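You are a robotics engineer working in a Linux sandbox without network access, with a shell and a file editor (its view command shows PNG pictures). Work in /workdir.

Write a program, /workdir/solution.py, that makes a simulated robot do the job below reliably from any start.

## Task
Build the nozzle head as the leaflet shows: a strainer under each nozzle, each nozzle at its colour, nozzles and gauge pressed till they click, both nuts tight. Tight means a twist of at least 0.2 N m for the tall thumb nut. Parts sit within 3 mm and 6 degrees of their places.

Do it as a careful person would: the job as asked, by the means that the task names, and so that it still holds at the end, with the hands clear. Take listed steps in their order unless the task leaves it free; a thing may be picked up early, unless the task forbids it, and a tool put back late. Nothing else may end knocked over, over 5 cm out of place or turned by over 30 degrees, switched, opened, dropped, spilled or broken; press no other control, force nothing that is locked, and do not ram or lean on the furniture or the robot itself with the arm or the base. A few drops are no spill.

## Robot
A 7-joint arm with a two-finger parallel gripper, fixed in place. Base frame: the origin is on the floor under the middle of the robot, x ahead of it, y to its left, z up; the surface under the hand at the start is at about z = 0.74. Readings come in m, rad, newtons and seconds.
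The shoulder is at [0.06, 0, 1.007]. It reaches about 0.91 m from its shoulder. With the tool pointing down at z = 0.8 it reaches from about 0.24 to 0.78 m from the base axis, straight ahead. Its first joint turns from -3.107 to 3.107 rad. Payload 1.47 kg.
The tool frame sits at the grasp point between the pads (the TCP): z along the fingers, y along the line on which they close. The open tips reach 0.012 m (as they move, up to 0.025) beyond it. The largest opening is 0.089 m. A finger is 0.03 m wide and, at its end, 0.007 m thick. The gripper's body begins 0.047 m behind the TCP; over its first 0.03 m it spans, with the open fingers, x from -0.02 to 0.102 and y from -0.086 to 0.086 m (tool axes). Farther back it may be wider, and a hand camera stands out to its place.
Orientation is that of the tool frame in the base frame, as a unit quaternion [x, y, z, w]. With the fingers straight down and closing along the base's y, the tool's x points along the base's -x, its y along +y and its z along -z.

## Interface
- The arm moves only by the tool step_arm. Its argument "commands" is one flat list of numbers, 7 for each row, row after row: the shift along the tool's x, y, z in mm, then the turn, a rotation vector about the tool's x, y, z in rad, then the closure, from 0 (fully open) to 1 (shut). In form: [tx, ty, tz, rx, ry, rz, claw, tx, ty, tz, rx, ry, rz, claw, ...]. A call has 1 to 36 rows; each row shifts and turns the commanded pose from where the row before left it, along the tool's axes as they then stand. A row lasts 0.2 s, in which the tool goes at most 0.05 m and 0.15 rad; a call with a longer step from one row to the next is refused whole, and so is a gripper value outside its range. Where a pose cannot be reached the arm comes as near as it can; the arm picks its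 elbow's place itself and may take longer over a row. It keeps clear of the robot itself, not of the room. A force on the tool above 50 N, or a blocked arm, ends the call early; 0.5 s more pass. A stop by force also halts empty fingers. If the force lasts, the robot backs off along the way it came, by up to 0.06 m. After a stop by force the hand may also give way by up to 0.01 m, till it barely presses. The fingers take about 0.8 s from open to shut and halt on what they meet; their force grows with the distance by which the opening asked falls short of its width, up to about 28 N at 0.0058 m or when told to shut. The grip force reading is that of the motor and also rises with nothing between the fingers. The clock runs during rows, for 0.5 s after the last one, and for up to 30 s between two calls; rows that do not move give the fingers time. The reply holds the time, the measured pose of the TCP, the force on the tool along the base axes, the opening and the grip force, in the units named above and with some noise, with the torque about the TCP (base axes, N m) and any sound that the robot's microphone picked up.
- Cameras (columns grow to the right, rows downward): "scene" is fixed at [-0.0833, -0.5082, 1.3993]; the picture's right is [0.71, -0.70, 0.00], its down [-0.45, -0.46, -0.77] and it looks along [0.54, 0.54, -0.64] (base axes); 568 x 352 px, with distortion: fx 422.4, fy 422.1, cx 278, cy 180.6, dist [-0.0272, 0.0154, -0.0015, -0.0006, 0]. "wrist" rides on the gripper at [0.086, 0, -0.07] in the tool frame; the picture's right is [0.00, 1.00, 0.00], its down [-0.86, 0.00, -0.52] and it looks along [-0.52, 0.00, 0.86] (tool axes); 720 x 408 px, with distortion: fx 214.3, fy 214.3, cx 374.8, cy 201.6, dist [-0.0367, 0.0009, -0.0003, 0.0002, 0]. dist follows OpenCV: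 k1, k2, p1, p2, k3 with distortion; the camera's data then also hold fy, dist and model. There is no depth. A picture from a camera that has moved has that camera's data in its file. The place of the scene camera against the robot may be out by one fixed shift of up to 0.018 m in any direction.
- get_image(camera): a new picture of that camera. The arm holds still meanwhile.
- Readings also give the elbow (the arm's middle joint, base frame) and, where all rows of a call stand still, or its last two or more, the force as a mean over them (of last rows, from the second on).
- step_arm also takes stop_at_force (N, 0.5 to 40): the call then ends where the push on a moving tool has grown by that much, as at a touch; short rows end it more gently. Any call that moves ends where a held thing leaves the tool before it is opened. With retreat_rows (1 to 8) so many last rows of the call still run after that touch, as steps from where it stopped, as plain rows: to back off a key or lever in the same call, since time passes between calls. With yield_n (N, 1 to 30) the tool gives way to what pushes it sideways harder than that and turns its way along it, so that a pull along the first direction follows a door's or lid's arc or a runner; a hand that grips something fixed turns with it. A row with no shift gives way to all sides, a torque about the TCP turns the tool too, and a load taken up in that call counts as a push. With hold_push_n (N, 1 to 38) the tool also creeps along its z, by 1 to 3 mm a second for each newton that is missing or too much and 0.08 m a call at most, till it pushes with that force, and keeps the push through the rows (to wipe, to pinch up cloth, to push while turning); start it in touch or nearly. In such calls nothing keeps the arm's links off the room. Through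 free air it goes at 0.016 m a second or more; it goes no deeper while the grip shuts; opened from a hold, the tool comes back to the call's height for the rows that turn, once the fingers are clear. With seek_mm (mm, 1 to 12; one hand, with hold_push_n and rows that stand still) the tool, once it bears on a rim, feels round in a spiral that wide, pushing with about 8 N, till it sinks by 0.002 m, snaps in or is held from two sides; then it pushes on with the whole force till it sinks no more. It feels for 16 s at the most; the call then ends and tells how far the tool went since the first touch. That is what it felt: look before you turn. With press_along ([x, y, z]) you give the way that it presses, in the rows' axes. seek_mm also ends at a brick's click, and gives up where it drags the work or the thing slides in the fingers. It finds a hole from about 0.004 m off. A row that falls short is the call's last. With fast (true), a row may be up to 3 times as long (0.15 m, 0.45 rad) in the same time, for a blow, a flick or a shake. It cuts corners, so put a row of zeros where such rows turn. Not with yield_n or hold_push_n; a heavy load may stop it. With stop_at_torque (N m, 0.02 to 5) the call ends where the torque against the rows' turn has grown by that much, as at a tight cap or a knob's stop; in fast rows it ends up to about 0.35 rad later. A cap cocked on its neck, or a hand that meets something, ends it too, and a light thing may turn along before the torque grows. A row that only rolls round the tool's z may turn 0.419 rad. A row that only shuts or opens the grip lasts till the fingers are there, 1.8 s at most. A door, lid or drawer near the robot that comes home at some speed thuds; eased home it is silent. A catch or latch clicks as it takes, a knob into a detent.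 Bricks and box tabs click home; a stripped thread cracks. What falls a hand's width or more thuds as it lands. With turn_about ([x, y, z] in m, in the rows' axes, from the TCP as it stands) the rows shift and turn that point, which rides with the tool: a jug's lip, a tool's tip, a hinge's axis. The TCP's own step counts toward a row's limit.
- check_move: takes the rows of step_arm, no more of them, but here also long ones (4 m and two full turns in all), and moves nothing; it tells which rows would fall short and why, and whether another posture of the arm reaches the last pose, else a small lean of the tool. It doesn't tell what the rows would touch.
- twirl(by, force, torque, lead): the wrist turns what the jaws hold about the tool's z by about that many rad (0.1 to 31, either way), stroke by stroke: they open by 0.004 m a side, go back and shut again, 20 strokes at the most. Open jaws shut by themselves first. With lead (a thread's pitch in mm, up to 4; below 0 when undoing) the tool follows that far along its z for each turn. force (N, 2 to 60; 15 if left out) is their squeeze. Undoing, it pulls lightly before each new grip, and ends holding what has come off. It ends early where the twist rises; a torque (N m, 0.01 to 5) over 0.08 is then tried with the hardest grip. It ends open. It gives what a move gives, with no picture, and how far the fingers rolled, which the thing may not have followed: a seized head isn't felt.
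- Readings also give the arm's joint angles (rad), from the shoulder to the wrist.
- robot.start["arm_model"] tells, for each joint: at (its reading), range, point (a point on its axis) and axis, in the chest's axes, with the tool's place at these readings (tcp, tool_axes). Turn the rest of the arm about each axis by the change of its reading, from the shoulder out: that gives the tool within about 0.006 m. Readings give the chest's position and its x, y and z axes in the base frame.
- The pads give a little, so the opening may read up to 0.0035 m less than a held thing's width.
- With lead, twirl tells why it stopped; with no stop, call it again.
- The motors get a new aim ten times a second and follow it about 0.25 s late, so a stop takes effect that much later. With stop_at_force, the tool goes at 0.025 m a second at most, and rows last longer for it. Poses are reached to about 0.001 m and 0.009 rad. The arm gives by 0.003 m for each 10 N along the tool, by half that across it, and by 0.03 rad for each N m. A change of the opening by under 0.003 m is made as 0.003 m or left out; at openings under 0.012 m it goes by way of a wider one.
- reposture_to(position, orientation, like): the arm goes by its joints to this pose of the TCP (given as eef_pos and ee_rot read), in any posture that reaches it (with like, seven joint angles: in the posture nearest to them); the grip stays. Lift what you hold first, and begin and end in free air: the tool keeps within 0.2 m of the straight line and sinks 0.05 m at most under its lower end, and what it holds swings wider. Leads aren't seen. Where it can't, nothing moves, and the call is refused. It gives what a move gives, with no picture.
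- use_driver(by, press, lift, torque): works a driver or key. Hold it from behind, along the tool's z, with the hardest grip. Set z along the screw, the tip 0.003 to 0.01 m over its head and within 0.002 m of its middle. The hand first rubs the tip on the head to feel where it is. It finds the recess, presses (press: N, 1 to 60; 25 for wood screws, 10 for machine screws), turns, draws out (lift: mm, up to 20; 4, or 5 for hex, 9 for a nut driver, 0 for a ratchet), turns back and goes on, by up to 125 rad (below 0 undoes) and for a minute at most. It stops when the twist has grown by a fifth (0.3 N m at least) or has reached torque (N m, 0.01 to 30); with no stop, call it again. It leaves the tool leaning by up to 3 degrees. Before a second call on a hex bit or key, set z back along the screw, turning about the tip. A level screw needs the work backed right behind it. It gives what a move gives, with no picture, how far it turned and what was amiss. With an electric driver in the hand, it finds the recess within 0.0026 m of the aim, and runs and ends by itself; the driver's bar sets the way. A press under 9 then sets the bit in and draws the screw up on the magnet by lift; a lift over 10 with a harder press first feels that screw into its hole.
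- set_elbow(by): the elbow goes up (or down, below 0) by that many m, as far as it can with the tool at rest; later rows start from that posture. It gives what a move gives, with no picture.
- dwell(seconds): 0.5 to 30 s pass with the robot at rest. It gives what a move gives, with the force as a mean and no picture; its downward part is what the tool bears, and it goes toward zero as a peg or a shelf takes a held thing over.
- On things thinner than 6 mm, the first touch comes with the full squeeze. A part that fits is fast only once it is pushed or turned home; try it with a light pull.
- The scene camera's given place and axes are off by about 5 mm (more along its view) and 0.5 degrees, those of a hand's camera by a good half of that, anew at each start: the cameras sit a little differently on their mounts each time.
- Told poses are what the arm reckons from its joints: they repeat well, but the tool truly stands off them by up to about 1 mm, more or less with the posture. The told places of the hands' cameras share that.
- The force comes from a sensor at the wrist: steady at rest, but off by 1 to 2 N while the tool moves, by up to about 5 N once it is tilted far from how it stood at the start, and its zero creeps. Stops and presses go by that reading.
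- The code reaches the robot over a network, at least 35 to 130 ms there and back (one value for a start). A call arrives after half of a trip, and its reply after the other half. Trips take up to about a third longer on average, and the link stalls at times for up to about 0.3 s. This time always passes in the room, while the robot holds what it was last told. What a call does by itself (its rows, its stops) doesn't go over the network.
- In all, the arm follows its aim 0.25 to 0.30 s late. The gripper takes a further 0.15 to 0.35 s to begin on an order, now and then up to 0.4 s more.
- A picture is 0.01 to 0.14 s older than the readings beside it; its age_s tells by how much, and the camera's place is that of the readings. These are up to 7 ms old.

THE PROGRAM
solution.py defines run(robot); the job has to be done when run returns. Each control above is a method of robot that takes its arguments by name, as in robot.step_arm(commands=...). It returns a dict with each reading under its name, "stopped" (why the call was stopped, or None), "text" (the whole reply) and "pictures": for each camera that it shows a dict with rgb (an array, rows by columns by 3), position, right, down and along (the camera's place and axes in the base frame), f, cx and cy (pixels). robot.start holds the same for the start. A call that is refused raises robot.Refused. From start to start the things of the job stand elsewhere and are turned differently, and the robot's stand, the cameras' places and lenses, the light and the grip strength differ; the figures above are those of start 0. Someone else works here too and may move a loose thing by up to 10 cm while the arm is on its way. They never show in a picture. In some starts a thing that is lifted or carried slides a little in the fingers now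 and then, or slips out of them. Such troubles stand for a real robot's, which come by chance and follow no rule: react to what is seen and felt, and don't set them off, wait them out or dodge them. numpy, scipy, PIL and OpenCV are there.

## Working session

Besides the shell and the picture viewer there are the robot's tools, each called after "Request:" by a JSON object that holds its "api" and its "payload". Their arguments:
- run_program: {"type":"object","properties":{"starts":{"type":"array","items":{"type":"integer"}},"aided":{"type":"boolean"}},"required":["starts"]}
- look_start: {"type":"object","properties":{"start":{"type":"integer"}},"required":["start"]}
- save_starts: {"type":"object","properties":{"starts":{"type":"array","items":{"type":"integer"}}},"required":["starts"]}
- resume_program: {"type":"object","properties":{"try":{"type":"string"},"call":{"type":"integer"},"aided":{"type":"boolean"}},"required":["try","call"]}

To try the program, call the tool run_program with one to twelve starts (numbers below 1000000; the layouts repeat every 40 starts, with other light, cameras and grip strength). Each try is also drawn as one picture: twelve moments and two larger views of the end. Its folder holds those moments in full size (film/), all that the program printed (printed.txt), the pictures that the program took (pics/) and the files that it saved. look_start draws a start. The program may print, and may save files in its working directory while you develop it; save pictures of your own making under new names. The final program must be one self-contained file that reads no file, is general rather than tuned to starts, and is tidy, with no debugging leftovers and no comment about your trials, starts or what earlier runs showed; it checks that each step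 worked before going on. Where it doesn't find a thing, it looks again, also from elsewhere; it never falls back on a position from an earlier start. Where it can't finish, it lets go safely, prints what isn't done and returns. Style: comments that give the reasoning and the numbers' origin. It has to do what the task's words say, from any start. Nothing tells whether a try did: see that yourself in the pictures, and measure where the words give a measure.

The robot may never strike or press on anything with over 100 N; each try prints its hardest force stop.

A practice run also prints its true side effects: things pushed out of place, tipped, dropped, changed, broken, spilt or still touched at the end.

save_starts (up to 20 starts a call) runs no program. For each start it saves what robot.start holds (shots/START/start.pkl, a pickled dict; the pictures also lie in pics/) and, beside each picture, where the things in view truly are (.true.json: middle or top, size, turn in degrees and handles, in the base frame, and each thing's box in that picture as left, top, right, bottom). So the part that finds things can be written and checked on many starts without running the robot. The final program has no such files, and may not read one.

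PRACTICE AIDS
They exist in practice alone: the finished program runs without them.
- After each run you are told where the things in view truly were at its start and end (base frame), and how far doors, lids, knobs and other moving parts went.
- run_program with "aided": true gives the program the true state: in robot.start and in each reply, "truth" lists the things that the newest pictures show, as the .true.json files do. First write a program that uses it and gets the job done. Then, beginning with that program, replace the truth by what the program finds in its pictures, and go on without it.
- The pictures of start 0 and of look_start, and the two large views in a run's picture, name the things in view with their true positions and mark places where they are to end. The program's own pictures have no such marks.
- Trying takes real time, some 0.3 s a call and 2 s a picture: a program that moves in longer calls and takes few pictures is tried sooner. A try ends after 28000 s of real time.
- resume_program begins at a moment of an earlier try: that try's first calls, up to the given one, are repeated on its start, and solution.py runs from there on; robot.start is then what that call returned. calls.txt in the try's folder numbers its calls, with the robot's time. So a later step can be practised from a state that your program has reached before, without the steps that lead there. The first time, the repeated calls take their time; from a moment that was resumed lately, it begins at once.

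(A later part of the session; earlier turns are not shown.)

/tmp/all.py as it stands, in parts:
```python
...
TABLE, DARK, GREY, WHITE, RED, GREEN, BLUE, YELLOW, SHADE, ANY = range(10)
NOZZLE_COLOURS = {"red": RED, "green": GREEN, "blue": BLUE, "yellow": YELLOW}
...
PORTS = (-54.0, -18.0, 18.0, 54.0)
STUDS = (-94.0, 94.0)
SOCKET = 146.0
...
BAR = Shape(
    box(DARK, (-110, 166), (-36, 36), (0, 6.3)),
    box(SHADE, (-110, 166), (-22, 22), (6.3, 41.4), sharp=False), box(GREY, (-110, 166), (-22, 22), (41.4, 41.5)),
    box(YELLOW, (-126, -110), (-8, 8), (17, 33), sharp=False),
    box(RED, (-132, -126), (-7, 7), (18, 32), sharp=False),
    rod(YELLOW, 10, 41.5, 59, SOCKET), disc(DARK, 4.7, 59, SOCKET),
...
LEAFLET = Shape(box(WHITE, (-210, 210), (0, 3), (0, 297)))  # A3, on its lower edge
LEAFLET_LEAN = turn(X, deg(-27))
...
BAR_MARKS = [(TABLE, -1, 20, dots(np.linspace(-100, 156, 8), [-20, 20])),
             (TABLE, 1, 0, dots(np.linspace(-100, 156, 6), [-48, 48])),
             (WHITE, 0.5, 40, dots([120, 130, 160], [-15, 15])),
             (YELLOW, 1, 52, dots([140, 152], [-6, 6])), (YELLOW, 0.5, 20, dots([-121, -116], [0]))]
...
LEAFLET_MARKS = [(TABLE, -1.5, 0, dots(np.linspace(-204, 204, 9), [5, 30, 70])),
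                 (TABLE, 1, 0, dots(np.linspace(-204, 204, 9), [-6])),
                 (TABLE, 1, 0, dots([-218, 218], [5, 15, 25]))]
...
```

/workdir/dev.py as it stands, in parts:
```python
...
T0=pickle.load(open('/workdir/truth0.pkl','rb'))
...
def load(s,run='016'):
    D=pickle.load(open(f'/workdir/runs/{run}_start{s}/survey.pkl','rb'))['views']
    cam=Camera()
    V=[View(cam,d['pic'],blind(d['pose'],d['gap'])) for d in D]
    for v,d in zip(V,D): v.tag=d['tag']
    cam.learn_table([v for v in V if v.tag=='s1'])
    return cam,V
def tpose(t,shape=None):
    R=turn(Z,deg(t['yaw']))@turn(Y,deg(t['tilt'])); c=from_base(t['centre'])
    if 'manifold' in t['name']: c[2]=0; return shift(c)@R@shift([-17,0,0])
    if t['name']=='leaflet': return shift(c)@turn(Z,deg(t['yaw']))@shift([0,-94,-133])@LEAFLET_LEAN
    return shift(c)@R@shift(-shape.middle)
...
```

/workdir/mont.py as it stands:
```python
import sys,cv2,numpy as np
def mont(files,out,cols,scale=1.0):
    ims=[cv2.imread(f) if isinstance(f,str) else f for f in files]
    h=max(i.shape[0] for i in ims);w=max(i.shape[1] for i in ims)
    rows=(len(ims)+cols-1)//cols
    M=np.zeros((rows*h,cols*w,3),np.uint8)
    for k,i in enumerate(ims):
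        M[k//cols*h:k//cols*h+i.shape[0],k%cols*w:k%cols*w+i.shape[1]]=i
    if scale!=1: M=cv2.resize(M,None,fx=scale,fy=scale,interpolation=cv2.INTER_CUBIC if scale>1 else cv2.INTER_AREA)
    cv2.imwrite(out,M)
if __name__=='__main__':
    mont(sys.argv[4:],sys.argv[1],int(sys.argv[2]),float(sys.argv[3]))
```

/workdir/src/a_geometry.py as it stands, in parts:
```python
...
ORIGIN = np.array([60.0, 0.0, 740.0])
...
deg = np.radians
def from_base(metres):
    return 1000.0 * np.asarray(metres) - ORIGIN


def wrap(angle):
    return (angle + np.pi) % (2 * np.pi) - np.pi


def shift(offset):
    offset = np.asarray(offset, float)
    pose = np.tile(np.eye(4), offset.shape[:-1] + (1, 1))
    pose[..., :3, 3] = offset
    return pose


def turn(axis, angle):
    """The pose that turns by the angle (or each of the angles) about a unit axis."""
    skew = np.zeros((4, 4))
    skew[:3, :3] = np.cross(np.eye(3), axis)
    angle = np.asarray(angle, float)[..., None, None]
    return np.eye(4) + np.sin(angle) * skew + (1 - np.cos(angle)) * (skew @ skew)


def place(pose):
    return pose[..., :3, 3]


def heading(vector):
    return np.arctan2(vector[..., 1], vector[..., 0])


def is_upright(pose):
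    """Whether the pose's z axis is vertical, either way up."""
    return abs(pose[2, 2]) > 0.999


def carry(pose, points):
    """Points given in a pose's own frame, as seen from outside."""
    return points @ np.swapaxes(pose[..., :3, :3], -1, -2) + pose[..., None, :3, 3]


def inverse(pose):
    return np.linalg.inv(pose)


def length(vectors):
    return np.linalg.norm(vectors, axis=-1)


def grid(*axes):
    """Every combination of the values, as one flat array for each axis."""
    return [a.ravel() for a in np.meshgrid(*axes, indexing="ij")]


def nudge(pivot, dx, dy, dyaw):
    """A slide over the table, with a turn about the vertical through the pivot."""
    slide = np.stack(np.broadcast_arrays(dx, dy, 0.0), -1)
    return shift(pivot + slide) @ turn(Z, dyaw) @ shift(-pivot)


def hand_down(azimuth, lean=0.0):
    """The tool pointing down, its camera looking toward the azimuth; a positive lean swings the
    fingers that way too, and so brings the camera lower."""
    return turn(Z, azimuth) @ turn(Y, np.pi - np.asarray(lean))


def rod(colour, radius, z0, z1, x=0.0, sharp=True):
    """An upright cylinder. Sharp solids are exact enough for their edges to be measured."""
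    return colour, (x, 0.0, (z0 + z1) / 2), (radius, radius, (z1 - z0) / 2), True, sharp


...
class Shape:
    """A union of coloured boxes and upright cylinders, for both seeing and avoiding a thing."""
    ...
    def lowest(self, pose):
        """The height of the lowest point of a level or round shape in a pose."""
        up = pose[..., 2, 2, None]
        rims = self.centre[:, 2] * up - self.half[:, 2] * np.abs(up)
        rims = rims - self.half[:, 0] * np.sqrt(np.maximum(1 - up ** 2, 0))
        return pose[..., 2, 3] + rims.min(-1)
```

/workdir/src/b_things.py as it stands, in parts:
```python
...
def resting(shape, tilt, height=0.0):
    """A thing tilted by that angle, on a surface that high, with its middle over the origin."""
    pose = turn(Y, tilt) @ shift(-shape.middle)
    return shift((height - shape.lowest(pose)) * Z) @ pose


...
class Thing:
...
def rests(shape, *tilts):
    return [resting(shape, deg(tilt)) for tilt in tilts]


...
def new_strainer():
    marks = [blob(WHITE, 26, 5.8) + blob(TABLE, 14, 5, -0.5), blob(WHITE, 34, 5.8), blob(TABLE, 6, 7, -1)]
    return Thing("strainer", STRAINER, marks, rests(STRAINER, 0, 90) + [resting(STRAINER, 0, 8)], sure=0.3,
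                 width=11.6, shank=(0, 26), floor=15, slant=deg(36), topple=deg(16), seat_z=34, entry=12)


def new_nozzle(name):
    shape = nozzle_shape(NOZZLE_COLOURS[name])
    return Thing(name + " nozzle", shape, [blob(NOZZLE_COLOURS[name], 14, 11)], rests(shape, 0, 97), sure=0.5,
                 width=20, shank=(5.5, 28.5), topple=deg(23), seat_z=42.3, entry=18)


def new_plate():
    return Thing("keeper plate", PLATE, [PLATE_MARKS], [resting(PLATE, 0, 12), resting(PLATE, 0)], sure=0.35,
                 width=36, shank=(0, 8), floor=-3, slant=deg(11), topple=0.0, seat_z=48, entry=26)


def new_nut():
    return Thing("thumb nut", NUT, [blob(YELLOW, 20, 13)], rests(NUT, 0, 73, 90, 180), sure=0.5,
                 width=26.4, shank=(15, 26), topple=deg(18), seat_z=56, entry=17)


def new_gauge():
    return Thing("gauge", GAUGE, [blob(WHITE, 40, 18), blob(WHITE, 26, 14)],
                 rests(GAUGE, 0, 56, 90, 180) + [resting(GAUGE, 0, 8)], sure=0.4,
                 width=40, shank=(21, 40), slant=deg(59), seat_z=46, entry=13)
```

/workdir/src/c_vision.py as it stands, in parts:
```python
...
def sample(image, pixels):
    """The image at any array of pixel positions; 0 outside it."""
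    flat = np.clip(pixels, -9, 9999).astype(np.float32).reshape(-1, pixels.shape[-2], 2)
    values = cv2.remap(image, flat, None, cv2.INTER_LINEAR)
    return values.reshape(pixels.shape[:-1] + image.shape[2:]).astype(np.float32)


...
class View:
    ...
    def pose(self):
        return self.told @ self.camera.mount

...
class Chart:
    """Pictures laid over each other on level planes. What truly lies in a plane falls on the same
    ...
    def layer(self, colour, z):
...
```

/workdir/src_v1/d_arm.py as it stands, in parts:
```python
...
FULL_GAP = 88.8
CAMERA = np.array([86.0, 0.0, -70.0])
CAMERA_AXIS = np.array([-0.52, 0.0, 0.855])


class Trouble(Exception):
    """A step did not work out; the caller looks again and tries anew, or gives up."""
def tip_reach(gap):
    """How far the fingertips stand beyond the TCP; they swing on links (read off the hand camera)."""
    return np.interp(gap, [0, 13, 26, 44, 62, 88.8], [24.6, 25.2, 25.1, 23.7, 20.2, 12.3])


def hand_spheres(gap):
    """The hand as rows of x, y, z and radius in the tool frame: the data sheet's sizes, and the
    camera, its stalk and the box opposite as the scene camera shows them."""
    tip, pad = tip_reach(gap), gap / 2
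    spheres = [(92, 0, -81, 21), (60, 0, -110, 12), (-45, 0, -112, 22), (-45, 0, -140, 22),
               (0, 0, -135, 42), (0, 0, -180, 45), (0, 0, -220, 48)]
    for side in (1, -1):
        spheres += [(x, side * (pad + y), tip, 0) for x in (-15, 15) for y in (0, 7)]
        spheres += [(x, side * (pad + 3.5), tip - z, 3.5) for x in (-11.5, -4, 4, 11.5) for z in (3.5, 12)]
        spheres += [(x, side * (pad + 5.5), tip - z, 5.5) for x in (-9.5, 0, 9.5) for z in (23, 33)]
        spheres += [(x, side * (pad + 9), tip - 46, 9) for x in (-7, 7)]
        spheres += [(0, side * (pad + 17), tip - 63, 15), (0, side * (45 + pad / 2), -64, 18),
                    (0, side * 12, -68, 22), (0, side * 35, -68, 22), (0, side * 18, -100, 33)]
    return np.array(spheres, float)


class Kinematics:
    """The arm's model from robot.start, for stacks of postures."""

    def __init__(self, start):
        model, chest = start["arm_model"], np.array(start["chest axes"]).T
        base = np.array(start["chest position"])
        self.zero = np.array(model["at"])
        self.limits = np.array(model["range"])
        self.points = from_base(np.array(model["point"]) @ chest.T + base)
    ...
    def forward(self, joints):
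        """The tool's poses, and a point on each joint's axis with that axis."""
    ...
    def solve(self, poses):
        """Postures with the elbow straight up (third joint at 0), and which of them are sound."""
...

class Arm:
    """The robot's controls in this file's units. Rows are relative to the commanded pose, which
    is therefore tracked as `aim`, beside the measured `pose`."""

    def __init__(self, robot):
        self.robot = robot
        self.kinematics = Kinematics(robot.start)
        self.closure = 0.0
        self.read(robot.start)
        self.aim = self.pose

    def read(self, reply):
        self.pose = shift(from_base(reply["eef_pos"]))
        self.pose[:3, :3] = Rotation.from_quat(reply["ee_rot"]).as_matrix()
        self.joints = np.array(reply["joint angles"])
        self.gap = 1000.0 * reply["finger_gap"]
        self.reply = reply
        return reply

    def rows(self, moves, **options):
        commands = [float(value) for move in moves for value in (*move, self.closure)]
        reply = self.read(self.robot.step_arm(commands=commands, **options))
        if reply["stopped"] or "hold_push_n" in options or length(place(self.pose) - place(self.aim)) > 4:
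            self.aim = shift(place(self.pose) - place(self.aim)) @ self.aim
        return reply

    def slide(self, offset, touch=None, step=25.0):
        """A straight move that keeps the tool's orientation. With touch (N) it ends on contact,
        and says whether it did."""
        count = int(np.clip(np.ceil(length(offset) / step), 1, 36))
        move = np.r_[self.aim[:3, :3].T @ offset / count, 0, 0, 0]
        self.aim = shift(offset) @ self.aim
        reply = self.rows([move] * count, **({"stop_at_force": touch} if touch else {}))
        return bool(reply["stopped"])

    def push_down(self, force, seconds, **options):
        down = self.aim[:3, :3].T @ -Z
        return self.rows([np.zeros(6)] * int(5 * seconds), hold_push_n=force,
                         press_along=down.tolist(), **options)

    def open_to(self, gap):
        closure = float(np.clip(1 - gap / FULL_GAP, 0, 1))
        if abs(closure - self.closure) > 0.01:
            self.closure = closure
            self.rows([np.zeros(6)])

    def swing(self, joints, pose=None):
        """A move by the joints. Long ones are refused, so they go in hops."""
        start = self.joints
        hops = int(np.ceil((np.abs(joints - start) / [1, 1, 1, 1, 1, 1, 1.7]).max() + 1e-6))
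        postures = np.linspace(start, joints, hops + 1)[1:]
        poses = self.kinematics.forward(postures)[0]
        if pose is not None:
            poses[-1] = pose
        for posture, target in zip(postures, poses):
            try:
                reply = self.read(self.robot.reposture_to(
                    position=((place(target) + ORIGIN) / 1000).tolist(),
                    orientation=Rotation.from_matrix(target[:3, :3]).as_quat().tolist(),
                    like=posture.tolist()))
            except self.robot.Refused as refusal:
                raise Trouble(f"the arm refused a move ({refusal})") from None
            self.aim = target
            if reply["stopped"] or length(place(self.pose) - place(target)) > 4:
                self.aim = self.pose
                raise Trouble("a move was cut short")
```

View /workdir/v/a.png

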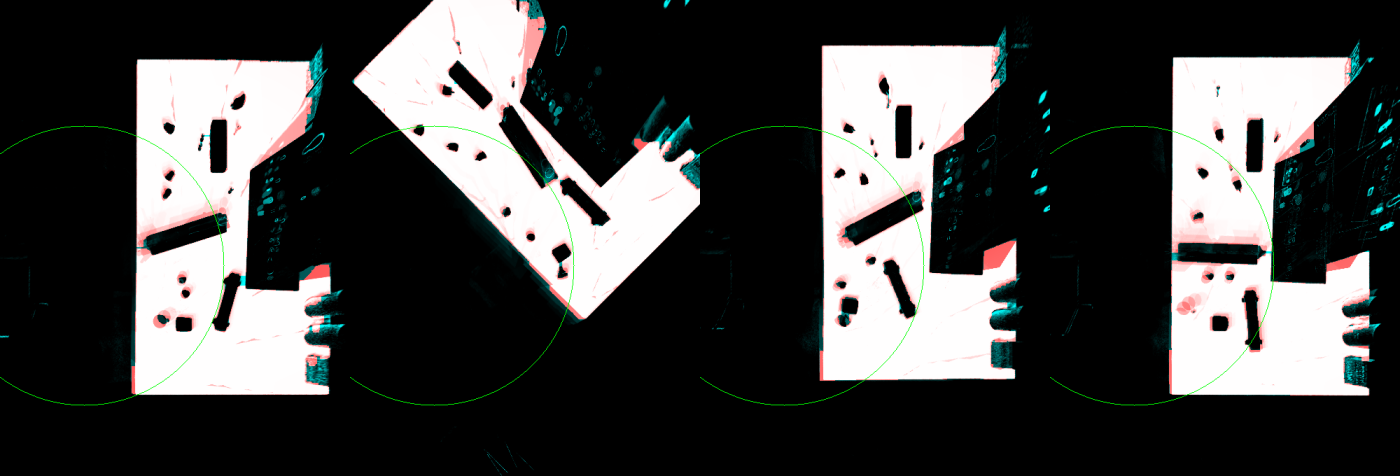

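```bash
cd /workdir; python - <<'E'
p='/workdir/src/d_arm.py'; s=open(p).read()
i=s.index('class Arm:')
s=s[:i]+'''class Arm:
    """The robot's controls in this file's units. Rows are relative to the commanded pose, which
    is therefore tracked as `aim`, beside the measured `pose`."""

    def __init__(self, robot):
        self.robot = robot
        self.kinematics = Kinematics(robot.start)
        self.closure = 0.0
        self.read(robot.start)
        self.aim = self.pose

    def read(self, reply):
        self.pose = shift(from_base(reply["eef_pos"]))
        self.pose[:3, :3] = Rotation.from_quat(reply["ee_rot"]).as_matrix()
        self.joints = np.array(reply["joint angles"])
        self.gap = 1000.0 * reply["finger_gap"]
        return reply

    def call(self, control, **arguments):
        try:
            return self.read(getattr(self.robot, control)(**arguments))
        except self.robot.Refused as refusal:
            raise Trouble(f"the arm refused a move ({refusal})") from None

    def rows(self, moves, **options):
        commands = [float(value) for move in moves for value in (*move, self.closure)]
        reply = self.call("step_arm", commands=commands, **options)
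        self.aim = shift(place(self.pose) - place(self.aim)) @ self.aim
        return reply

    def slide(self, offset, yaw=0.0, touch=None, step=15.0):
        """A straight move, with a turn about the vertical. With touch (N) it ends on contact.
        Says whether it was cut short."""
        count = int(np.clip(np.ceil(max(length(offset) / step, abs(yaw) / 0.1)), 1, 36))
        shares = np.linspace(0, 1, count + 1)
        poses = shift(np.outer(shares, offset)) @ nudge(place(self.aim), 0, 0, yaw * shares) @ self.aim
        steps = inverse(poses[:-1]) @ poses[1:]
        moves = np.hstack([place(steps), Rotation.from_matrix(steps[:, :3, :3]).as_rotvec()])
        self.aim = poses[-1]
        return bool(self.rows(moves, **({"stop_at_force": touch} if touch else {}))["stopped"])

    def slide_to(self, pose, **options):
        """Goes by the measured pose, which takes out the arm's standing error."""
        yaw = wrap(heading(pose[:3, 1]) - heading(self.pose[:3, 1]))
        return self.slide(place(pose) - place(self.pose), yaw, **options)

    def push_down(self, force, seconds, **options):
        down = self.aim[:3, :3].T @ -Z
        return self.rows([np.zeros(6)] * int(5 * seconds), hold_push_n=force,
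                         press_along=down.tolist(), **options)

    def open_to(self, gap):
        closure = float(np.clip(1 - gap / FULL_GAP, 0, 1))
        if abs(closure - self.closure) > 0.01:
            self.closure = closure
            self.rows([np.zeros(6)])

    def twirl(self, **options):
        reply = self.call("twirl", **options)
        self.aim, self.closure = self.pose, float(np.clip(1 - self.gap / FULL_GAP, 0, 1))
        return reply

    def swing(self, joints, pose):
        """A move by the joints. Long ones are refused, so they go in hops."""
        hops = int(np.ceil((np.abs(joints - self.joints) / [1, 1, 1, 1, 1, 1, 1.7]).max() + 1e-6))
        postures = np.linspace(self.joints, joints, hops + 1)[1:]
        for posture, target in zip(postures, [*self.kinematics.forward(postures)[0][:-1], pose]):
            reply = self.call("reposture_to", position=((place(target) + ORIGIN) / 1000).tolist(),
                              orientation=Rotation.from_matrix(target[:3, :3]).as_quat().tolist(),
                              like=posture.tolist())
            self.aim = target
            if reply["stopped"] or length(place(self.pose) - place(target)) > 4:
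                self.aim = self.pose
                raise Trouble("a move was cut short")

'''
s=s.replace('''    spheres = [(92, 0, -81, 21), (60, 0, -110, 12), (-45, 0, -112, 22), (-45, 0, -140, 22),
               (0, 0, -135, 42), (0, 0, -180, 45), (0, 0, -220, 48)]''','''    spheres = [(92, 0, -81, 21), (60, 0, -110, 12), (-45, 0, -112, 22), (-45, 0, -140, 22),
               (0, 0, -135, 42), (0, 0, -180, 45), (0, 0, -220, 48)]''')
s=s.replace('''CAMERA_AXIS = np.array([-0.52, 0.0, 0.855])
''','')
s=s.replace('''class Kinematics:''','''def thing_spheres(shape, pose):
    """Spheres along a thing's longest side that roughly cover it."""
    size = shape.high - shape.low
    radius = np.sort(size)[1] / 2
    along = np.linspace(-1, 1, int(size.max() / radius) + 1) * (size.max() / 2 - 0.7 * radius)
    centres = shape.middle + np.outer(along, np.eye(3)[size.argmax()])
    return np.c_[carry(pose, centres), np.full(len(along), 1.1 * radius)]


class Kinematics:''')
open(p,'w').write(s)
E
cat > src/e_world.py <<'E'

# ----------------------------------------------------------------------------------------------
# What stands where, and how the arm can work among it
# ----------------------------------------------------------------------------------------------

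HOVER = 55.0    # the hand comes straight down, and leaves straight up, by this much
SPINS = turn(Z, deg(np.arange(0, 360, 15)))
# Beyond these leans the camera, or the box opposite it, comes down to the table.
LEANS = deg(np.array([-58, -50, -42, -35, -28, -20, -10, 0, 10, 20, 26, 32]))


class World:
    CLUTTER = 20.0      # the two blocks and the plate's rest are 12 to 22 mm high
    ELBOW_ROOM = 490.0  # this near the shoulder there is open space above the table's height

    def __init__(self):
        self.column = Thing("robot", Shape(rod(ANY, 70, -200, 330)), pose=np.eye(4))
        self.bar = Thing("bar", BAR, [BAR_MARKS], [shift(-BAR.middle * X)], sure=0.35)
        self.leaflet = Thing("leaflet", LEAFLET, [LEAFLET_MARKS], [LEAFLET_LEAN])
        self.strainers = [new_strainer() for _ in PORTS]
        self.nozzles = [new_nozzle(name) for name in NOZZLE_COLOURS]
        self.nuts = [new_nut() for _ in STUDS]
        self.plate, self.gauge = new_plate(), new_gauge()
        self.parts = [*self.strainers, *self.nozzles, self.plate, *self.nuts, self.gauge]
        self.spots = Chart.spots(*np.indices(Chart.SIZE[::-1]))
        self.bare = self.table = np.ones(Chart.SIZE[::-1], bool)
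        self.to_clutter = self.to_wall = np.full(Chart.SIZE[::-1], 999, np.float32)

    def things(self, *but):
        return [thing for thing in (self.column, self.bar, self.leaflet, *self.parts)
                if thing.pose is not None and thing not in but]

    def move(self, thing, pose):
        thing.pose = pose
        for part in self.parts:
            if part.seat is not None:
                part.pose = self.bar.pose @ part.seat

    def footprints(self, things, margin):
        """The cells that lie under the things or within the margin of them."""
        cells = np.zeros(self.table.shape, np.uint8)
        for thing in things:
            outline = cv2.convexHull(Chart.cells(carry(thing.pose, thing.shape.frame)).round().astype(np.int32))
            cv2.fillConvexPoly(cells, outline, 1)
        return self.depth(cells == 0) <= margin

    @staticmethod
    def depth(cells):
        """How far each cell lies inside a region."""
        return cv2.distanceTransform(cells.astype(np.uint8), cv2.DIST_L2, 5) * Chart.CELL

    @staticmethod
    def hull(cells):
        outline = cv2.convexHull(cv2.findNonZero(cells.astype(np.uint8)))
        return cv2.fillConvexPoly(np.zeros(cells.shape, np.uint8), outline, 1) > 0

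    def map_table(self, chart):
        """The table is the hull of the large bare patches. A wall may rise from any edge of it
        but the one toward the robot."""
        self.bare = chart.layer(TABLE, 0) > 0.35
        _, patch, stats, _ = cv2.connectedComponentsWithStats((self.depth(self.bare) > 10).astype(np.uint8))
        large = (stats[patch, cv2.CC_STAT_AREA] * Chart.CELL ** 2 > 150 ** 2) & (patch > 0)
        if not large.any():
            raise Trouble("no table is in view")
        self.table = self.depth(~self.hull(large)) <= 10
        room = self.hull(self.table | (length(self.spots) < self.ELBOW_ROOM))
        self.to_wall = self.depth(room) - self.depth(~room)

    def map_clutter(self):
        """Whatever is neither bare table nor a part is kept clear of, too."""
        parts = [part for part in self.parts if part.pose is not None]
        self.to_clutter = self.depth(self.bare | self.footprints(parts, 12))

    def distance(self, points, *but):
        """How far each point is from the nearest known thing, up to 150 mm."""
        flat = points.reshape(-1, 3)
        gaps = np.full(len(flat), 150.0)
        for thing in self.things(*but):
            local = carry(inverse(thing.pose), flat)
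            near = np.maximum(thing.shape.low - local, local - thing.shape.high).max(1) < np.minimum(gaps, 100)
            if near.any():
                gaps[near] = np.minimum(gaps[near], thing.shape.distance(local[near]))
        return gaps.reshape(points.shape[:-1])

    def risk(self, centres, radii, room, *but):
        """The price of each row of spheres: it grows as they come nearer than `room` to a thing
        or to clutter, or pass beyond the table, and is endless where they would touch a thing."""
        gap = (self.distance(centres, *but) - radii).min(1)
        cells = Chart.cells(centres)
        clutter = np.hypot(sample(self.to_clutter, cells), np.maximum(centres[..., 2] - self.CLUTTER, 0))
        overhang = (radii - sample(self.to_wall, cells)) * (centres[..., 0] > 0)
        price = (3 * np.maximum(1 - gap / room, 0) + 3 * np.maximum(1 - (clutter - radii).min(1) / (room / 3), 0)
                 + np.maximum(overhang.max(1), 0) / 4)
        return np.where((gap > 0.5) & ((centres[..., 2] - radii).min(1) > 0.5), price, np.inf)

    def free_spots(self, part, count):
        """Level frames on bare table where the arm works with ease, those near the part first."""
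        spots = self.spots[::8, ::8].reshape(-1, 3)
        spots = spots[(np.abs(length(spots) - 450) < 130) & self.table[::8, ::8].ravel()]
        room = np.minimum(sample(self.to_clutter, Chart.cells(spots[None]))[0], self.distance(spots + 10 * Z, part))
        cost = length(spots - place(part.pose)) / 100 + np.maximum(part.shape.radius + 65 - room, 0) / 10
        chosen = []
        for _ in range(count):
            chosen.append(spots[cost.argmin()])
            cost[length(spots - chosen[-1]) < 50] = np.inf
        return shift(np.array(chosen))


def best_grip(part, slant, rests):
    """Where the pads best take a part when they come at it with that slant and must stay off the
    ground in each of the given poses. Gives the tool's pose in the part's frame, and the length
    of the line that they hold."""
    tip = tip_reach(part.width)
    side, height = grid(np.arange(-16.0, 17, 2), np.arange(-9.5, part.shape.high[2] + 10))
    grips = shift(np.stack([side, 0 * side, height], 1)) @ hand_down(0, slant) @ shift(-tip * Z)

    def on_pad(points, inset):
        x, _, z = np.moveaxis(carry(inverse(grips), points), -1, 0)
        return (np.abs(x) <= 15 - inset) & (z <= tip - inset)

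    line = np.outer(np.arange(*part.shank, 0.5), Z)
    held = 0.5 * on_pad(line, 1.5).sum(1)
    for _, centre, (radius, _, half), is_round, _ in part.shape.solids:
        if is_round and radius > part.width / 2 + 1:  # a flange must stay out from between the pads
            chord = np.sqrt(radius ** 2 - part.width ** 2 / 4)
            flange = np.stack(grid(np.linspace(-chord, chord, 9), [0], centre[2] + np.array([-half, half])), 1)
            held[on_pad(flange, -0.9).any(1)] = 0
    corners = carry(grips, np.array([(-15, 0, tip), (15, 0, tip)]))
    spare = np.min([carry(rest, corners)[..., 2].min(1) for rest in rests], 0)
    held[spare < 1.4] = 0
    off_centre = np.abs(carry(inverse(grips), line.mean(0)[None])[:, 0, 0])
    best = np.argmax(np.minimum(held, 20) + 0.05 * spare - 0.1 * off_centre - 99 * (held == 0))
    return grips[best], held[best]


@dataclass
class Plan:
    grip: np.ndarray    # the tool in the part's frame
    pick: np.ndarray    # the tool where it takes the part
    goal: np.ndarray    # the part where it is let go


class Planner:
    """Chooses the arm's poses and ways by their price: risk first, then ease."""

    def __init__(self, arm, world):
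        self.arm, self.world, self.kinematics = arm, world, arm.kinematics
        self.load = np.zeros((0, 4))  # spheres around what the hand holds, in the tool frame

    def spheres(self, gap):
        return np.vstack([hand_spheres(gap), self.load])

    def body(self, joints, spheres):
        """The hand's and the forearm's spheres in each posture. The large ones are only roughly
        known, so they get 5 mm more."""
        tool, points, _ = self.kinematics.forward(joints)
        forearm = points[:, 3:4] + np.array([0.6, 0.8, 1.0])[:, None] * (points[:, 5:6] - points[:, 3:4])
        radii = np.r_[spheres[:, 3], 55, 55, 55]
        return np.concatenate([carry(tool, spheres[:, :3]), forearm], 1), radii + 5 * (radii > 14)

    def prices(self, poses, spheres, *but, rise=0.0, room=12.0):
        """The price of standing in each pose and, with rise, of going up from it; and the postures."""
        joints, sound = self.kinematics.solve(poses)
        if rise:
            above, also = self.kinematics.solve(shift(rise * Z) @ poses)
            sound &= also & (np.abs(above - joints).max(1) < 0.6)
        price = np.full(len(poses), np.inf)
        if sound.any():
            centres, radii = self.body(joints[sound], spheres)
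            price[sound] = np.max([self.world.risk(centres + up * Z, radii, room, *but)
                                   for up in np.linspace(0, rise, 3 if rise else 1)], 0)
        # A stretched elbow and a sharply turned wrist leave little room for corrections.
        return price + 2 * np.maximum(0.8 - joints[:, 3], 0) + 0.2 * np.abs(joints[:, 4]), joints

    def effort(self, joints):
        return 0.15 * np.abs(joints - self.arm.joints).max(-1)

    def route(self, target):
        """Postures and poses on the way to the target: straight there if that is clear, else
        over points raised above either end or drawn in toward the robot."""
        ends = np.array([self.arm.pose, target])
        tucked = [shift([*(min(1, 400 / length(place(end)[:2])) * place(end)[:2]), 230])
                  @ hand_down(heading(end[:3, 1]) - np.pi / 2) for end in ends]
        poses = np.concatenate([ends, shift(50 * Z) @ ends, shift(110 * Z) @ ends, tucked])
        joints, sound = self.kinematics.solve(poses)
        if not sound[1]:
            raise Trouble("a pose is out of reach")
        joints[0], sound[0] = self.arm.joints, True
        poses, joints, spheres = poses[sound], joints[sound], self.spheres(self.arm.gap)

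        def risks(postures):
            # A collision is given a finite price, so that the arm can always leave where it is.
            return np.minimum(self.world.risk(*self.body(postures, spheres), 25.0), 500)

        own, legs = risks(joints), np.zeros((len(joints),) * 2)
        for a, b in itertools.combinations(range(len(joints)), 2):
            span = np.abs(joints[a] - joints[b])
            worst = risks(np.linspace(joints[a], joints[b], 4 + int(40 * span[:6].max() + 6 * span[6]))).max()
            added = worst - own[[k for k in (a, b) if k < 2]].max(initial=0)
            legs[a, b] = 1 + span.max() + 3 * max(added, 0)
            if (a, b) == (0, 1) and added < 0.2:
                return [(joints[1], target)]
        price, before = shortest_path(legs, directed=False, indices=0, return_predecessors=True)
        if price[1] > 300:
            raise Trouble("no clear way leads there")
        stops = [1]
        while before[stops[0]] != 0:
            stops.insert(0, before[stops[0]])
        return [(joints[k], poses[k]) for k in stops]

    def outlook(self, thing, eyes):
        """A pose from which the camera sees the thing from near by, unhindered, and from another
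        side than the given eyes did."""
        target, away = thing.middle, 80 + 0.25 * thing.shape.radius
        azimuth, lean, back = grid(deg(np.arange(0, 360, 20)), deg(np.array([-45, -30, -15, 0, 15])), [0, 50])
        aside = 70 if len(self.load) else 0  # to see past what the hand holds
        poses = shift(target) @ hand_down(azimuth, lean) @ shift(-np.stack([15 + 0 * back, aside + 0 * back, away + back], 1))
        price, joints = self.prices(poses, self.spheres(self.arm.gap), room=30.0)
        sights = carry(poses, CAMERA[None])[:, 0] - target
        lines = target + np.linspace(0.15, 1, 12)[:, None] * sights[:, None]
        price += 3 * (self.world.distance(lines, thing, *self.world.parts * (thing is self.world.bar)).min(1) < 8)
        sights /= length(sights)[:, None]
        price += self.effort(joints) + back / 50 + 4 * np.abs(np.arccos(sights[:, 2]) - deg(33))
        for eye in eyes:
            apart = np.arccos(np.clip(sights @ (eye - target) / length(eye - target), -1, 1))
            price += 5 * np.maximum(deg(50) - apart, 0)
        if not np.isfinite(price.min()):
            raise Trouble(f"the {thing.name} cannot be looked at")
        return poses[price.argmin()]

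    @staticmethod
    def opening(part):
        return part.width + (16 if is_upright(part.pose) else 30)

    def picks(self, part, tilts, ground, slant_limit=np.pi):
        """The ways to take the part as it rests and then hold it at one of the tilts, with the
        ground so far above its lowest point: price, tilt, grip and pick, cheapest first."""
        tilt_now = 0.0 if part.pose[2, 2] > 0.999 else np.arccos(np.clip(part.pose[2, 2], -1, 1))
        if not part.is_round:
            starts = [(0.0, part.pose @ SPINS[::12], np.zeros(2))]
        elif is_upright(part.pose):
            starts = [(tilt_now, part.pose @ SPINS, np.zeros(len(SPINS)))]
        else:
            # The closing fingers turn a lying part square to them, so they may come askew.
            skews = deg(np.array([0, -12, 12, -24, 24, -36, 36]))
            lying = nudge(part.middle, 0, 0, skews) @ part.pose
            starts = [(tilt_now, lying, np.abs(skews)), (-tilt_now, lying @ turn(Z, np.pi), np.abs(skews))]
        ways = []
        for (before, poses, skews), lean, tilt in itertools.product(starts, LEANS, tilts):
            slant, lean_after = wrap(lean + before), wrap(lean + before - tilt)
            if abs(slant) <= slant_limit + 1e-3 and LEANS[0] - 0.01 < lean_after < LEANS[-1] + 0.01:
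                under = part.shape.lowest(part.pose) if part.pose[2, 2] > 0.999 and not part.is_round else 0.0
                grip, held = best_grip(part, slant, [resting(part.shape, before, under), resting(part.shape, tilt, -ground)])
                if held >= 4:
                    price = abs(lean) + abs(lean_after) + 12 / held + 6 * skews
                    ways.append((tilt, grip, poses @ grip, price))
        if not ways:
            return []
        prices, joints = self.prices(np.concatenate([way[2] for way in ways]), hand_spheres(self.opening(part)), part,
                                     rise=HOVER)
        prices = (prices + self.effort(joints)).reshape(len(ways), -1) + [way[3] for way in ways]
        offers = [(price.min(), tilt, grip, picks[price.argmin()])
                  for (tilt, grip, picks, _), price in zip(ways, prices) if np.isfinite(price.min())]
        return sorted(offers, key=lambda offer: offer[0])

    def seating(self, part, grip, seat, roll=None):
        """The price of the best way round to hold a part on its seat, and its pose then."""
        goals = self.world.bar.pose @ seat @ (SPINS if part.is_round else SPINS[::12])
        price, joints = self.prices(goals @ grip, hand_spheres(part.width + 10), part, rise=part.entry + HOVER)
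        price += self.effort(joints) / 2 if roll is None else np.abs(joints[:, 6] - roll)
        return price.min(), goals[price.argmin()]

    def parking(self, part, grip, tilt):
        """The price of the best free place to set a part down at that tilt, and its pose there."""
        spots = self.world.free_spots(part, 6)
        goals = (spots[:, None] @ SPINS[::2]).reshape(-1, 4, 4) @ resting(part.shape, tilt)
        price, joints = self.prices(goals @ grip, hand_spheres(part.width + 20), part, rise=HOVER, room=25.0)
        price += self.effort(joints) / 2 + np.repeat(0.15 * np.arange(len(spots)), len(SPINS[::2]))
        return price.min(), goals[price.argmin()]

    def plan_fitting(self, part, seat):
        """The cheapest way to carry a part straight to its seat, and its price."""
        best = np.inf, None
        for price, _, grip, pick in self.picks(part, [0.0], part.floor - 1.5, part.slant):
            more, goal = self.seating(part, grip, seat) if price < best[0] else (np.inf, None)
            if price + more < best[0]:
                best = price + more, Plan(grip, pick, goal)
        return best

    def plan_staging(self, part):
        """The cheapest way to stand a part up within easy reach or, failing that, to lay it there."""
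        standing = part.topple * np.array([0, -0.5, 0.5, -1, 1]) if part.topple >= 0 else []
        lying = [sign * np.arccos(rest[2, 2]) for rest in part.rests if not is_upright(rest) for sign in (1, -1)]
        best = np.inf, None
        for price, tilt, grip, pick in self.picks(part, [*standing, *lying], 0.0):
            price += 4 * abs(tilt) if abs(tilt) < deg(40) else 7
            more, goal = self.parking(part, grip, tilt) if price < best[0] else (np.inf, None)
            if price + more < best[0]:
                best = price + more, Plan(grip, pick, goal)
        return best

E
cat > t16.py <<'E'
from dev import *
import sys
class FakeRobot: pass
def setup(s):
    r=FakeRobot(); r.start=pickle.load(open(f'shots/{s}/start.pkl','rb')); arm=Arm(r); w=World(); T=T0[s]
    pool=list(w.parts); clutter=np.ones(w.table.shape,np.uint8)
    for t in T:
        n=t['name']
        if n=='manifold bar': w.bar.pose=tpose(t)
        elif n=='leaflet': w.leaflet.pose=tpose(t)
        elif 'block' in n or 'rest' in n:
            P=shift(from_base(t['centre']))@turn(Z,deg(t['yaw'])); h=np.array(t['size'])*500
            cv2.fillConvexPoly(clutter,cv2.convexHull(Chart.cells(carry(P,np.array(list(itertools.product((1,-1),repeat=3)))*h)).astype(np.int32)),0)
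        else:
            for p in pool:
                if p.name in n:
                    t=dict(t); t['tilt']={98:97}.get(t['tilt'],t['tilt']); P=tpose(t,p.shape); 
                    z=p.shape.lowest(P); z=min((0,8,12),key=lambda k:abs(k-z)); p.pose=shift((z-p.shape.lowest(P))*Z)@P; pool.remove(p); break
    w.bare=clutter>0; w.map_clutter()
    return arm,w,Planner(arm,w)
def lean(P): return int(round(np.degrees(np.arctan2(P[2,0],-P[2,2]))))
if __name__=='__main__':
  for s in map(int,sys.argv[1:]):
    arm,w,pl=setup(s); out=[]; t0=time.time()
    for part,x in [*zip(w.strainers,PORTS),*zip(w.nozzles,PORTS),(w.plate,0),*zip(w.nuts,STUDS),(w.gauge,SOCKET)]:
        if part.pose is None: continue
        seat=shift([x,0,part.seat_z]); o=part.name[:2]
        for k in range(4):
            c,p=pl.plan_fitting(part,seat)
            if c<8: o+=f' F{c:.1f}({lean(p.pick)})'; break
            c2,p2=pl.plan_staging(part)
            if c<=c2+3 and p: o+=f' F{c:.1f}({lean(p.pick)})!'; break
            if p2 is None: o+=' NONE!!'; break
            t=np.degrees(np.arccos(np.clip(p2.goal[2,2],-1,1))); o+=f' S{c2:.1f}({lean(p2.pick)},{lean(p2.goal@p2.grip)},t{t:.0f})'+'!'*int(c2>8)
            part.pose=p2.goal if t>40 else shift(place(p2.goal)*[1,1,0])@part.rests[0]
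        part.seat=seat; w.move(w.bar,w.bar.pose); out.append(o)
    print(s,f'{time.time()-t0:.0f}s',' | '.join(out if len(sys.argv)<4 else [o for o in out if '!' in o]),flush=True)
E
python t16.py 0 20
```

```text
0 4s st F3.0(0) | st F3.0(0) | st F3.0(0) | st F3.2(0) | re S4.2(-20,54,t23) F1.8(0) | gr S4.1(-20,54,t23) F1.8(0) | bl S4.5(-20,54,t23) F1.8(0) | ye S8.1(0,0,t97)! S4.3(-20,54,t23) F1.8(0) | ke F3.3(0) | th F1.5(0) | th F1.2(0) | ga F0.9(0)
20 4s st F4.6(20) | st F5.1(-26) | st F3.1(0) | st F3.1(0) | re S3.9(58,-27,t12) F1.9(0) | gr S4.1(-20,54,t23) F1.9(0) | bl S5.0(-26,48,t23) F1.8(0) | ye S4.2(58,-27,t12) F1.9(0) | ke F3.2(0) | th F1.3(0) | th F1.3(0) | ga F5.2(-32)
```

```bash
cd /workdir; sed -i 's/standing = part.topple \* np.array(\[0, -0.5, 0.5, -1, 1\]) if part.topple >= 0 else \[\]/standing = np.unique(np.linspace(-part.topple, part.topple, 13)) if part.topple >= 0 else []/' src/e_world.py; (python t16.py $(seq 0 19) > /tmp/a.txt &  python t16.py $(seq 20 39) > /tmp/b.txt; wait); cat /tmp/a.txt /tmp/b.txt
```

```text
0 5s ye S8.1(0,0,t97)! S4.1(-20,58,t19) F1.8(0)
1 25s st NONE!! | st NONE!! | st NONE!! | st NONE!! | re NONE!! | gr NONE!! | bl NONE!! | ye NONE!! | ke NONE!! | th NONE!! | th NONE!! | ga NONE!!
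2 4s 
3 5s 
4 5s 
5 19s st NONE!! | st NONE!! | st NONE!! | st NONE!! | re NONE!! | gr NONE!! | bl NONE!! | ye NONE!! | ke NONE!! | th NONE!! | th NONE!! | ga NONE!!
6 7s 
7 28s st NONE!! | st NONE!! | st NONE!! | re NONE!! | gr NONE!! | bl NONE!! | ye NONE!! | ke NONE!! | th NONE!! | th NONE!! | ga NONE!!
8 25s st NONE!! | st NONE!! | st NONE!! | st NONE!! | re NONE!! | gr NONE!! | bl NONE!! | ye NONE!! | ke NONE!! | th NONE!! | th NONE!! | ga NONE!!
9 6s 
10 7s re S7.9(0,0,t97) NONE!!
11 12s 
12 30s st NONE!! | st NONE!! | st NONE!! | st NONE!! | re NONE!! | gr NONE!! | bl NONE!! | ye NONE!! | ke NONE!! | th NONE!! | th NONE!! | ga NONE!!
13 6s 
14 5s 
15 29s st NONE!! | st NONE!! | st NONE!! | st NONE!! | re NONE!! | gr NONE!! | bl NONE!! | ye NONE!! | ke NONE!! | th NONE!! | th NONE!! | ga NONE!!
16 7s 
17 5s 
18 25s st NONE!! | st NONE!! | st NONE!! | st NONE!! | re NONE!! | gr NONE!! | bl NONE!! | ye NONE!! | ke NONE!! | th NONE!! | th NONE!! | ga NONE!!
19 17s st NONE!! | st NONE!! | st NONE!! | st NONE!! | re NONE!! | gr NONE!! | bl NONE!! | ye NONE!! | ke NONE!! | th NONE!! | th NONE!! | ga NONE!!
20 5s 
21 26s st NONE!! | st NONE!! | st NONE!! | st NONE!! | re NONE!! | gr NONE!! | bl NONE!! | ye NONE!! | ke NONE!! | th NONE!! | th NONE!! | ga NONE!!
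22 6s 
23 6s 
24 6s 
25 8s 
26 10s 
27 5s 
28 28s st NONE!! | st NONE!! | st NONE!! | st NONE!! | re NONE!! | gr NONE!! | bl NONE!! | ye NONE!! | ke NONE!! | th NONE!! | th NONE!! | ga NONE!!
29 7s 
30 8s re S8.0(0,0,t97) NONE!!
31 12s gr S8.1(0,0,t97)! S4.2(-20,58,t19) F1.9(0)
32 5s 
33 6s ke F8.5(0)!
34 6s 
35 8s ke F8.9(0)!
36 29s st NONE!! | st NONE!! | st NONE!! | st NONE!! | re NONE!! | gr NONE!! | bl NONE!! | ye NONE!! | ke NONE!! | th NONE!! | th NONE!! | ga NONE!!
37 6s 
38 32s st NONE!! | st NONE!! | st NONE!! | st NONE!! | re NONE!! | gr NONE!! | bl NONE!! | ye NONE!! | ke NONE!! | th NONE!! | th NONE!! | ga NONE!!
39 33s st NONE!! | st NONE!! | st NONE!! | st NONE!! | re NONE!! | gr NONE!! | bl NONE!! | ye NONE!! | ke NONE!! | th NONE!! | th NONE!! | ga NONE!!/tmp/all.py:831: RuntimeWarning: overflow encountered in multiply
  return cv2.distanceTransform(cells.astype(np.uint8), cv2.DIST_L2, 5) * Chart.CELL
/tmp/all.py:831: RuntimeWarning: overflow encountered in multiply
  return cv2.distanceTransform(cells.astype(np.uint8), cv2.DIST_L2, 5) * Chart.CELL
```

```bash
cd /workdir; python - <<'E'
p='/workdir/src/e_world.py'; s=open(p).read()
s=s.replace("return cv2.distanceTransform(cells.astype(np.uint8), cv2.DIST_L2, 5) * Chart.CELL","return np.minimum(cv2.distanceTransform(cells.astype(np.uint8), cv2.DIST_L2, 5), 999) * Chart.CELL")
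s=s.replace('''len(SPINS[::2]))
        return price.min()''','''len(SPINS[::2]))
        # A part that still lies is best stood up next if its top points away from the robot.
        price += np.maximum(-(goals[:, :3, 2] * place(goals)).sum(1) / length(place(goals)), 0)
        return price.min()''')
open(p,'w').write(s)
p='/workdir/t16.py'; s=open(p).read()
s=s.replace("part.pose=p2.goal if t>40 else","part.pose=(p2.goal if p2.goal[2,0]<0 else p2.goal@turn(Z,np.pi)) if t>40 else")
open(p,'w').write(s)
E
(python t16.py 0 1 5 7 8 10 12 15 18 19 > /tmp/a.txt &  python t16.py 21 28 30 31 36 38 39 33 > /tmp/b.txt; wait); cat /tmp/a.txt /tmp/b.txt
```

```text
0 6s ye S8.1(0,0,t97)! S4.2(-20,58,t19) F1.8(0)
1 5s 
5 7s 
7 5s 
8 6s 
10 6s 
12 6s 
15 6s 
18 5s 
19 5s gr S8.0(0,0,t97)! S4.3(-20,58,t19) F2.0(0)
21 5s 
28 5s 
30 6s 
31 8s gr S8.1(0,0,t97)! S4.3(-20,58,t19) F1.9(0)
36 6s re S9.5(28,28,t97)! S3.9(-20,58,t19) F1.9(0)
38 6s bl S8.2(0,0,t97)! S4.5(-20,54,t23) F2.0(0)
39 5s 
33 4s ke F8.5(0)!
```

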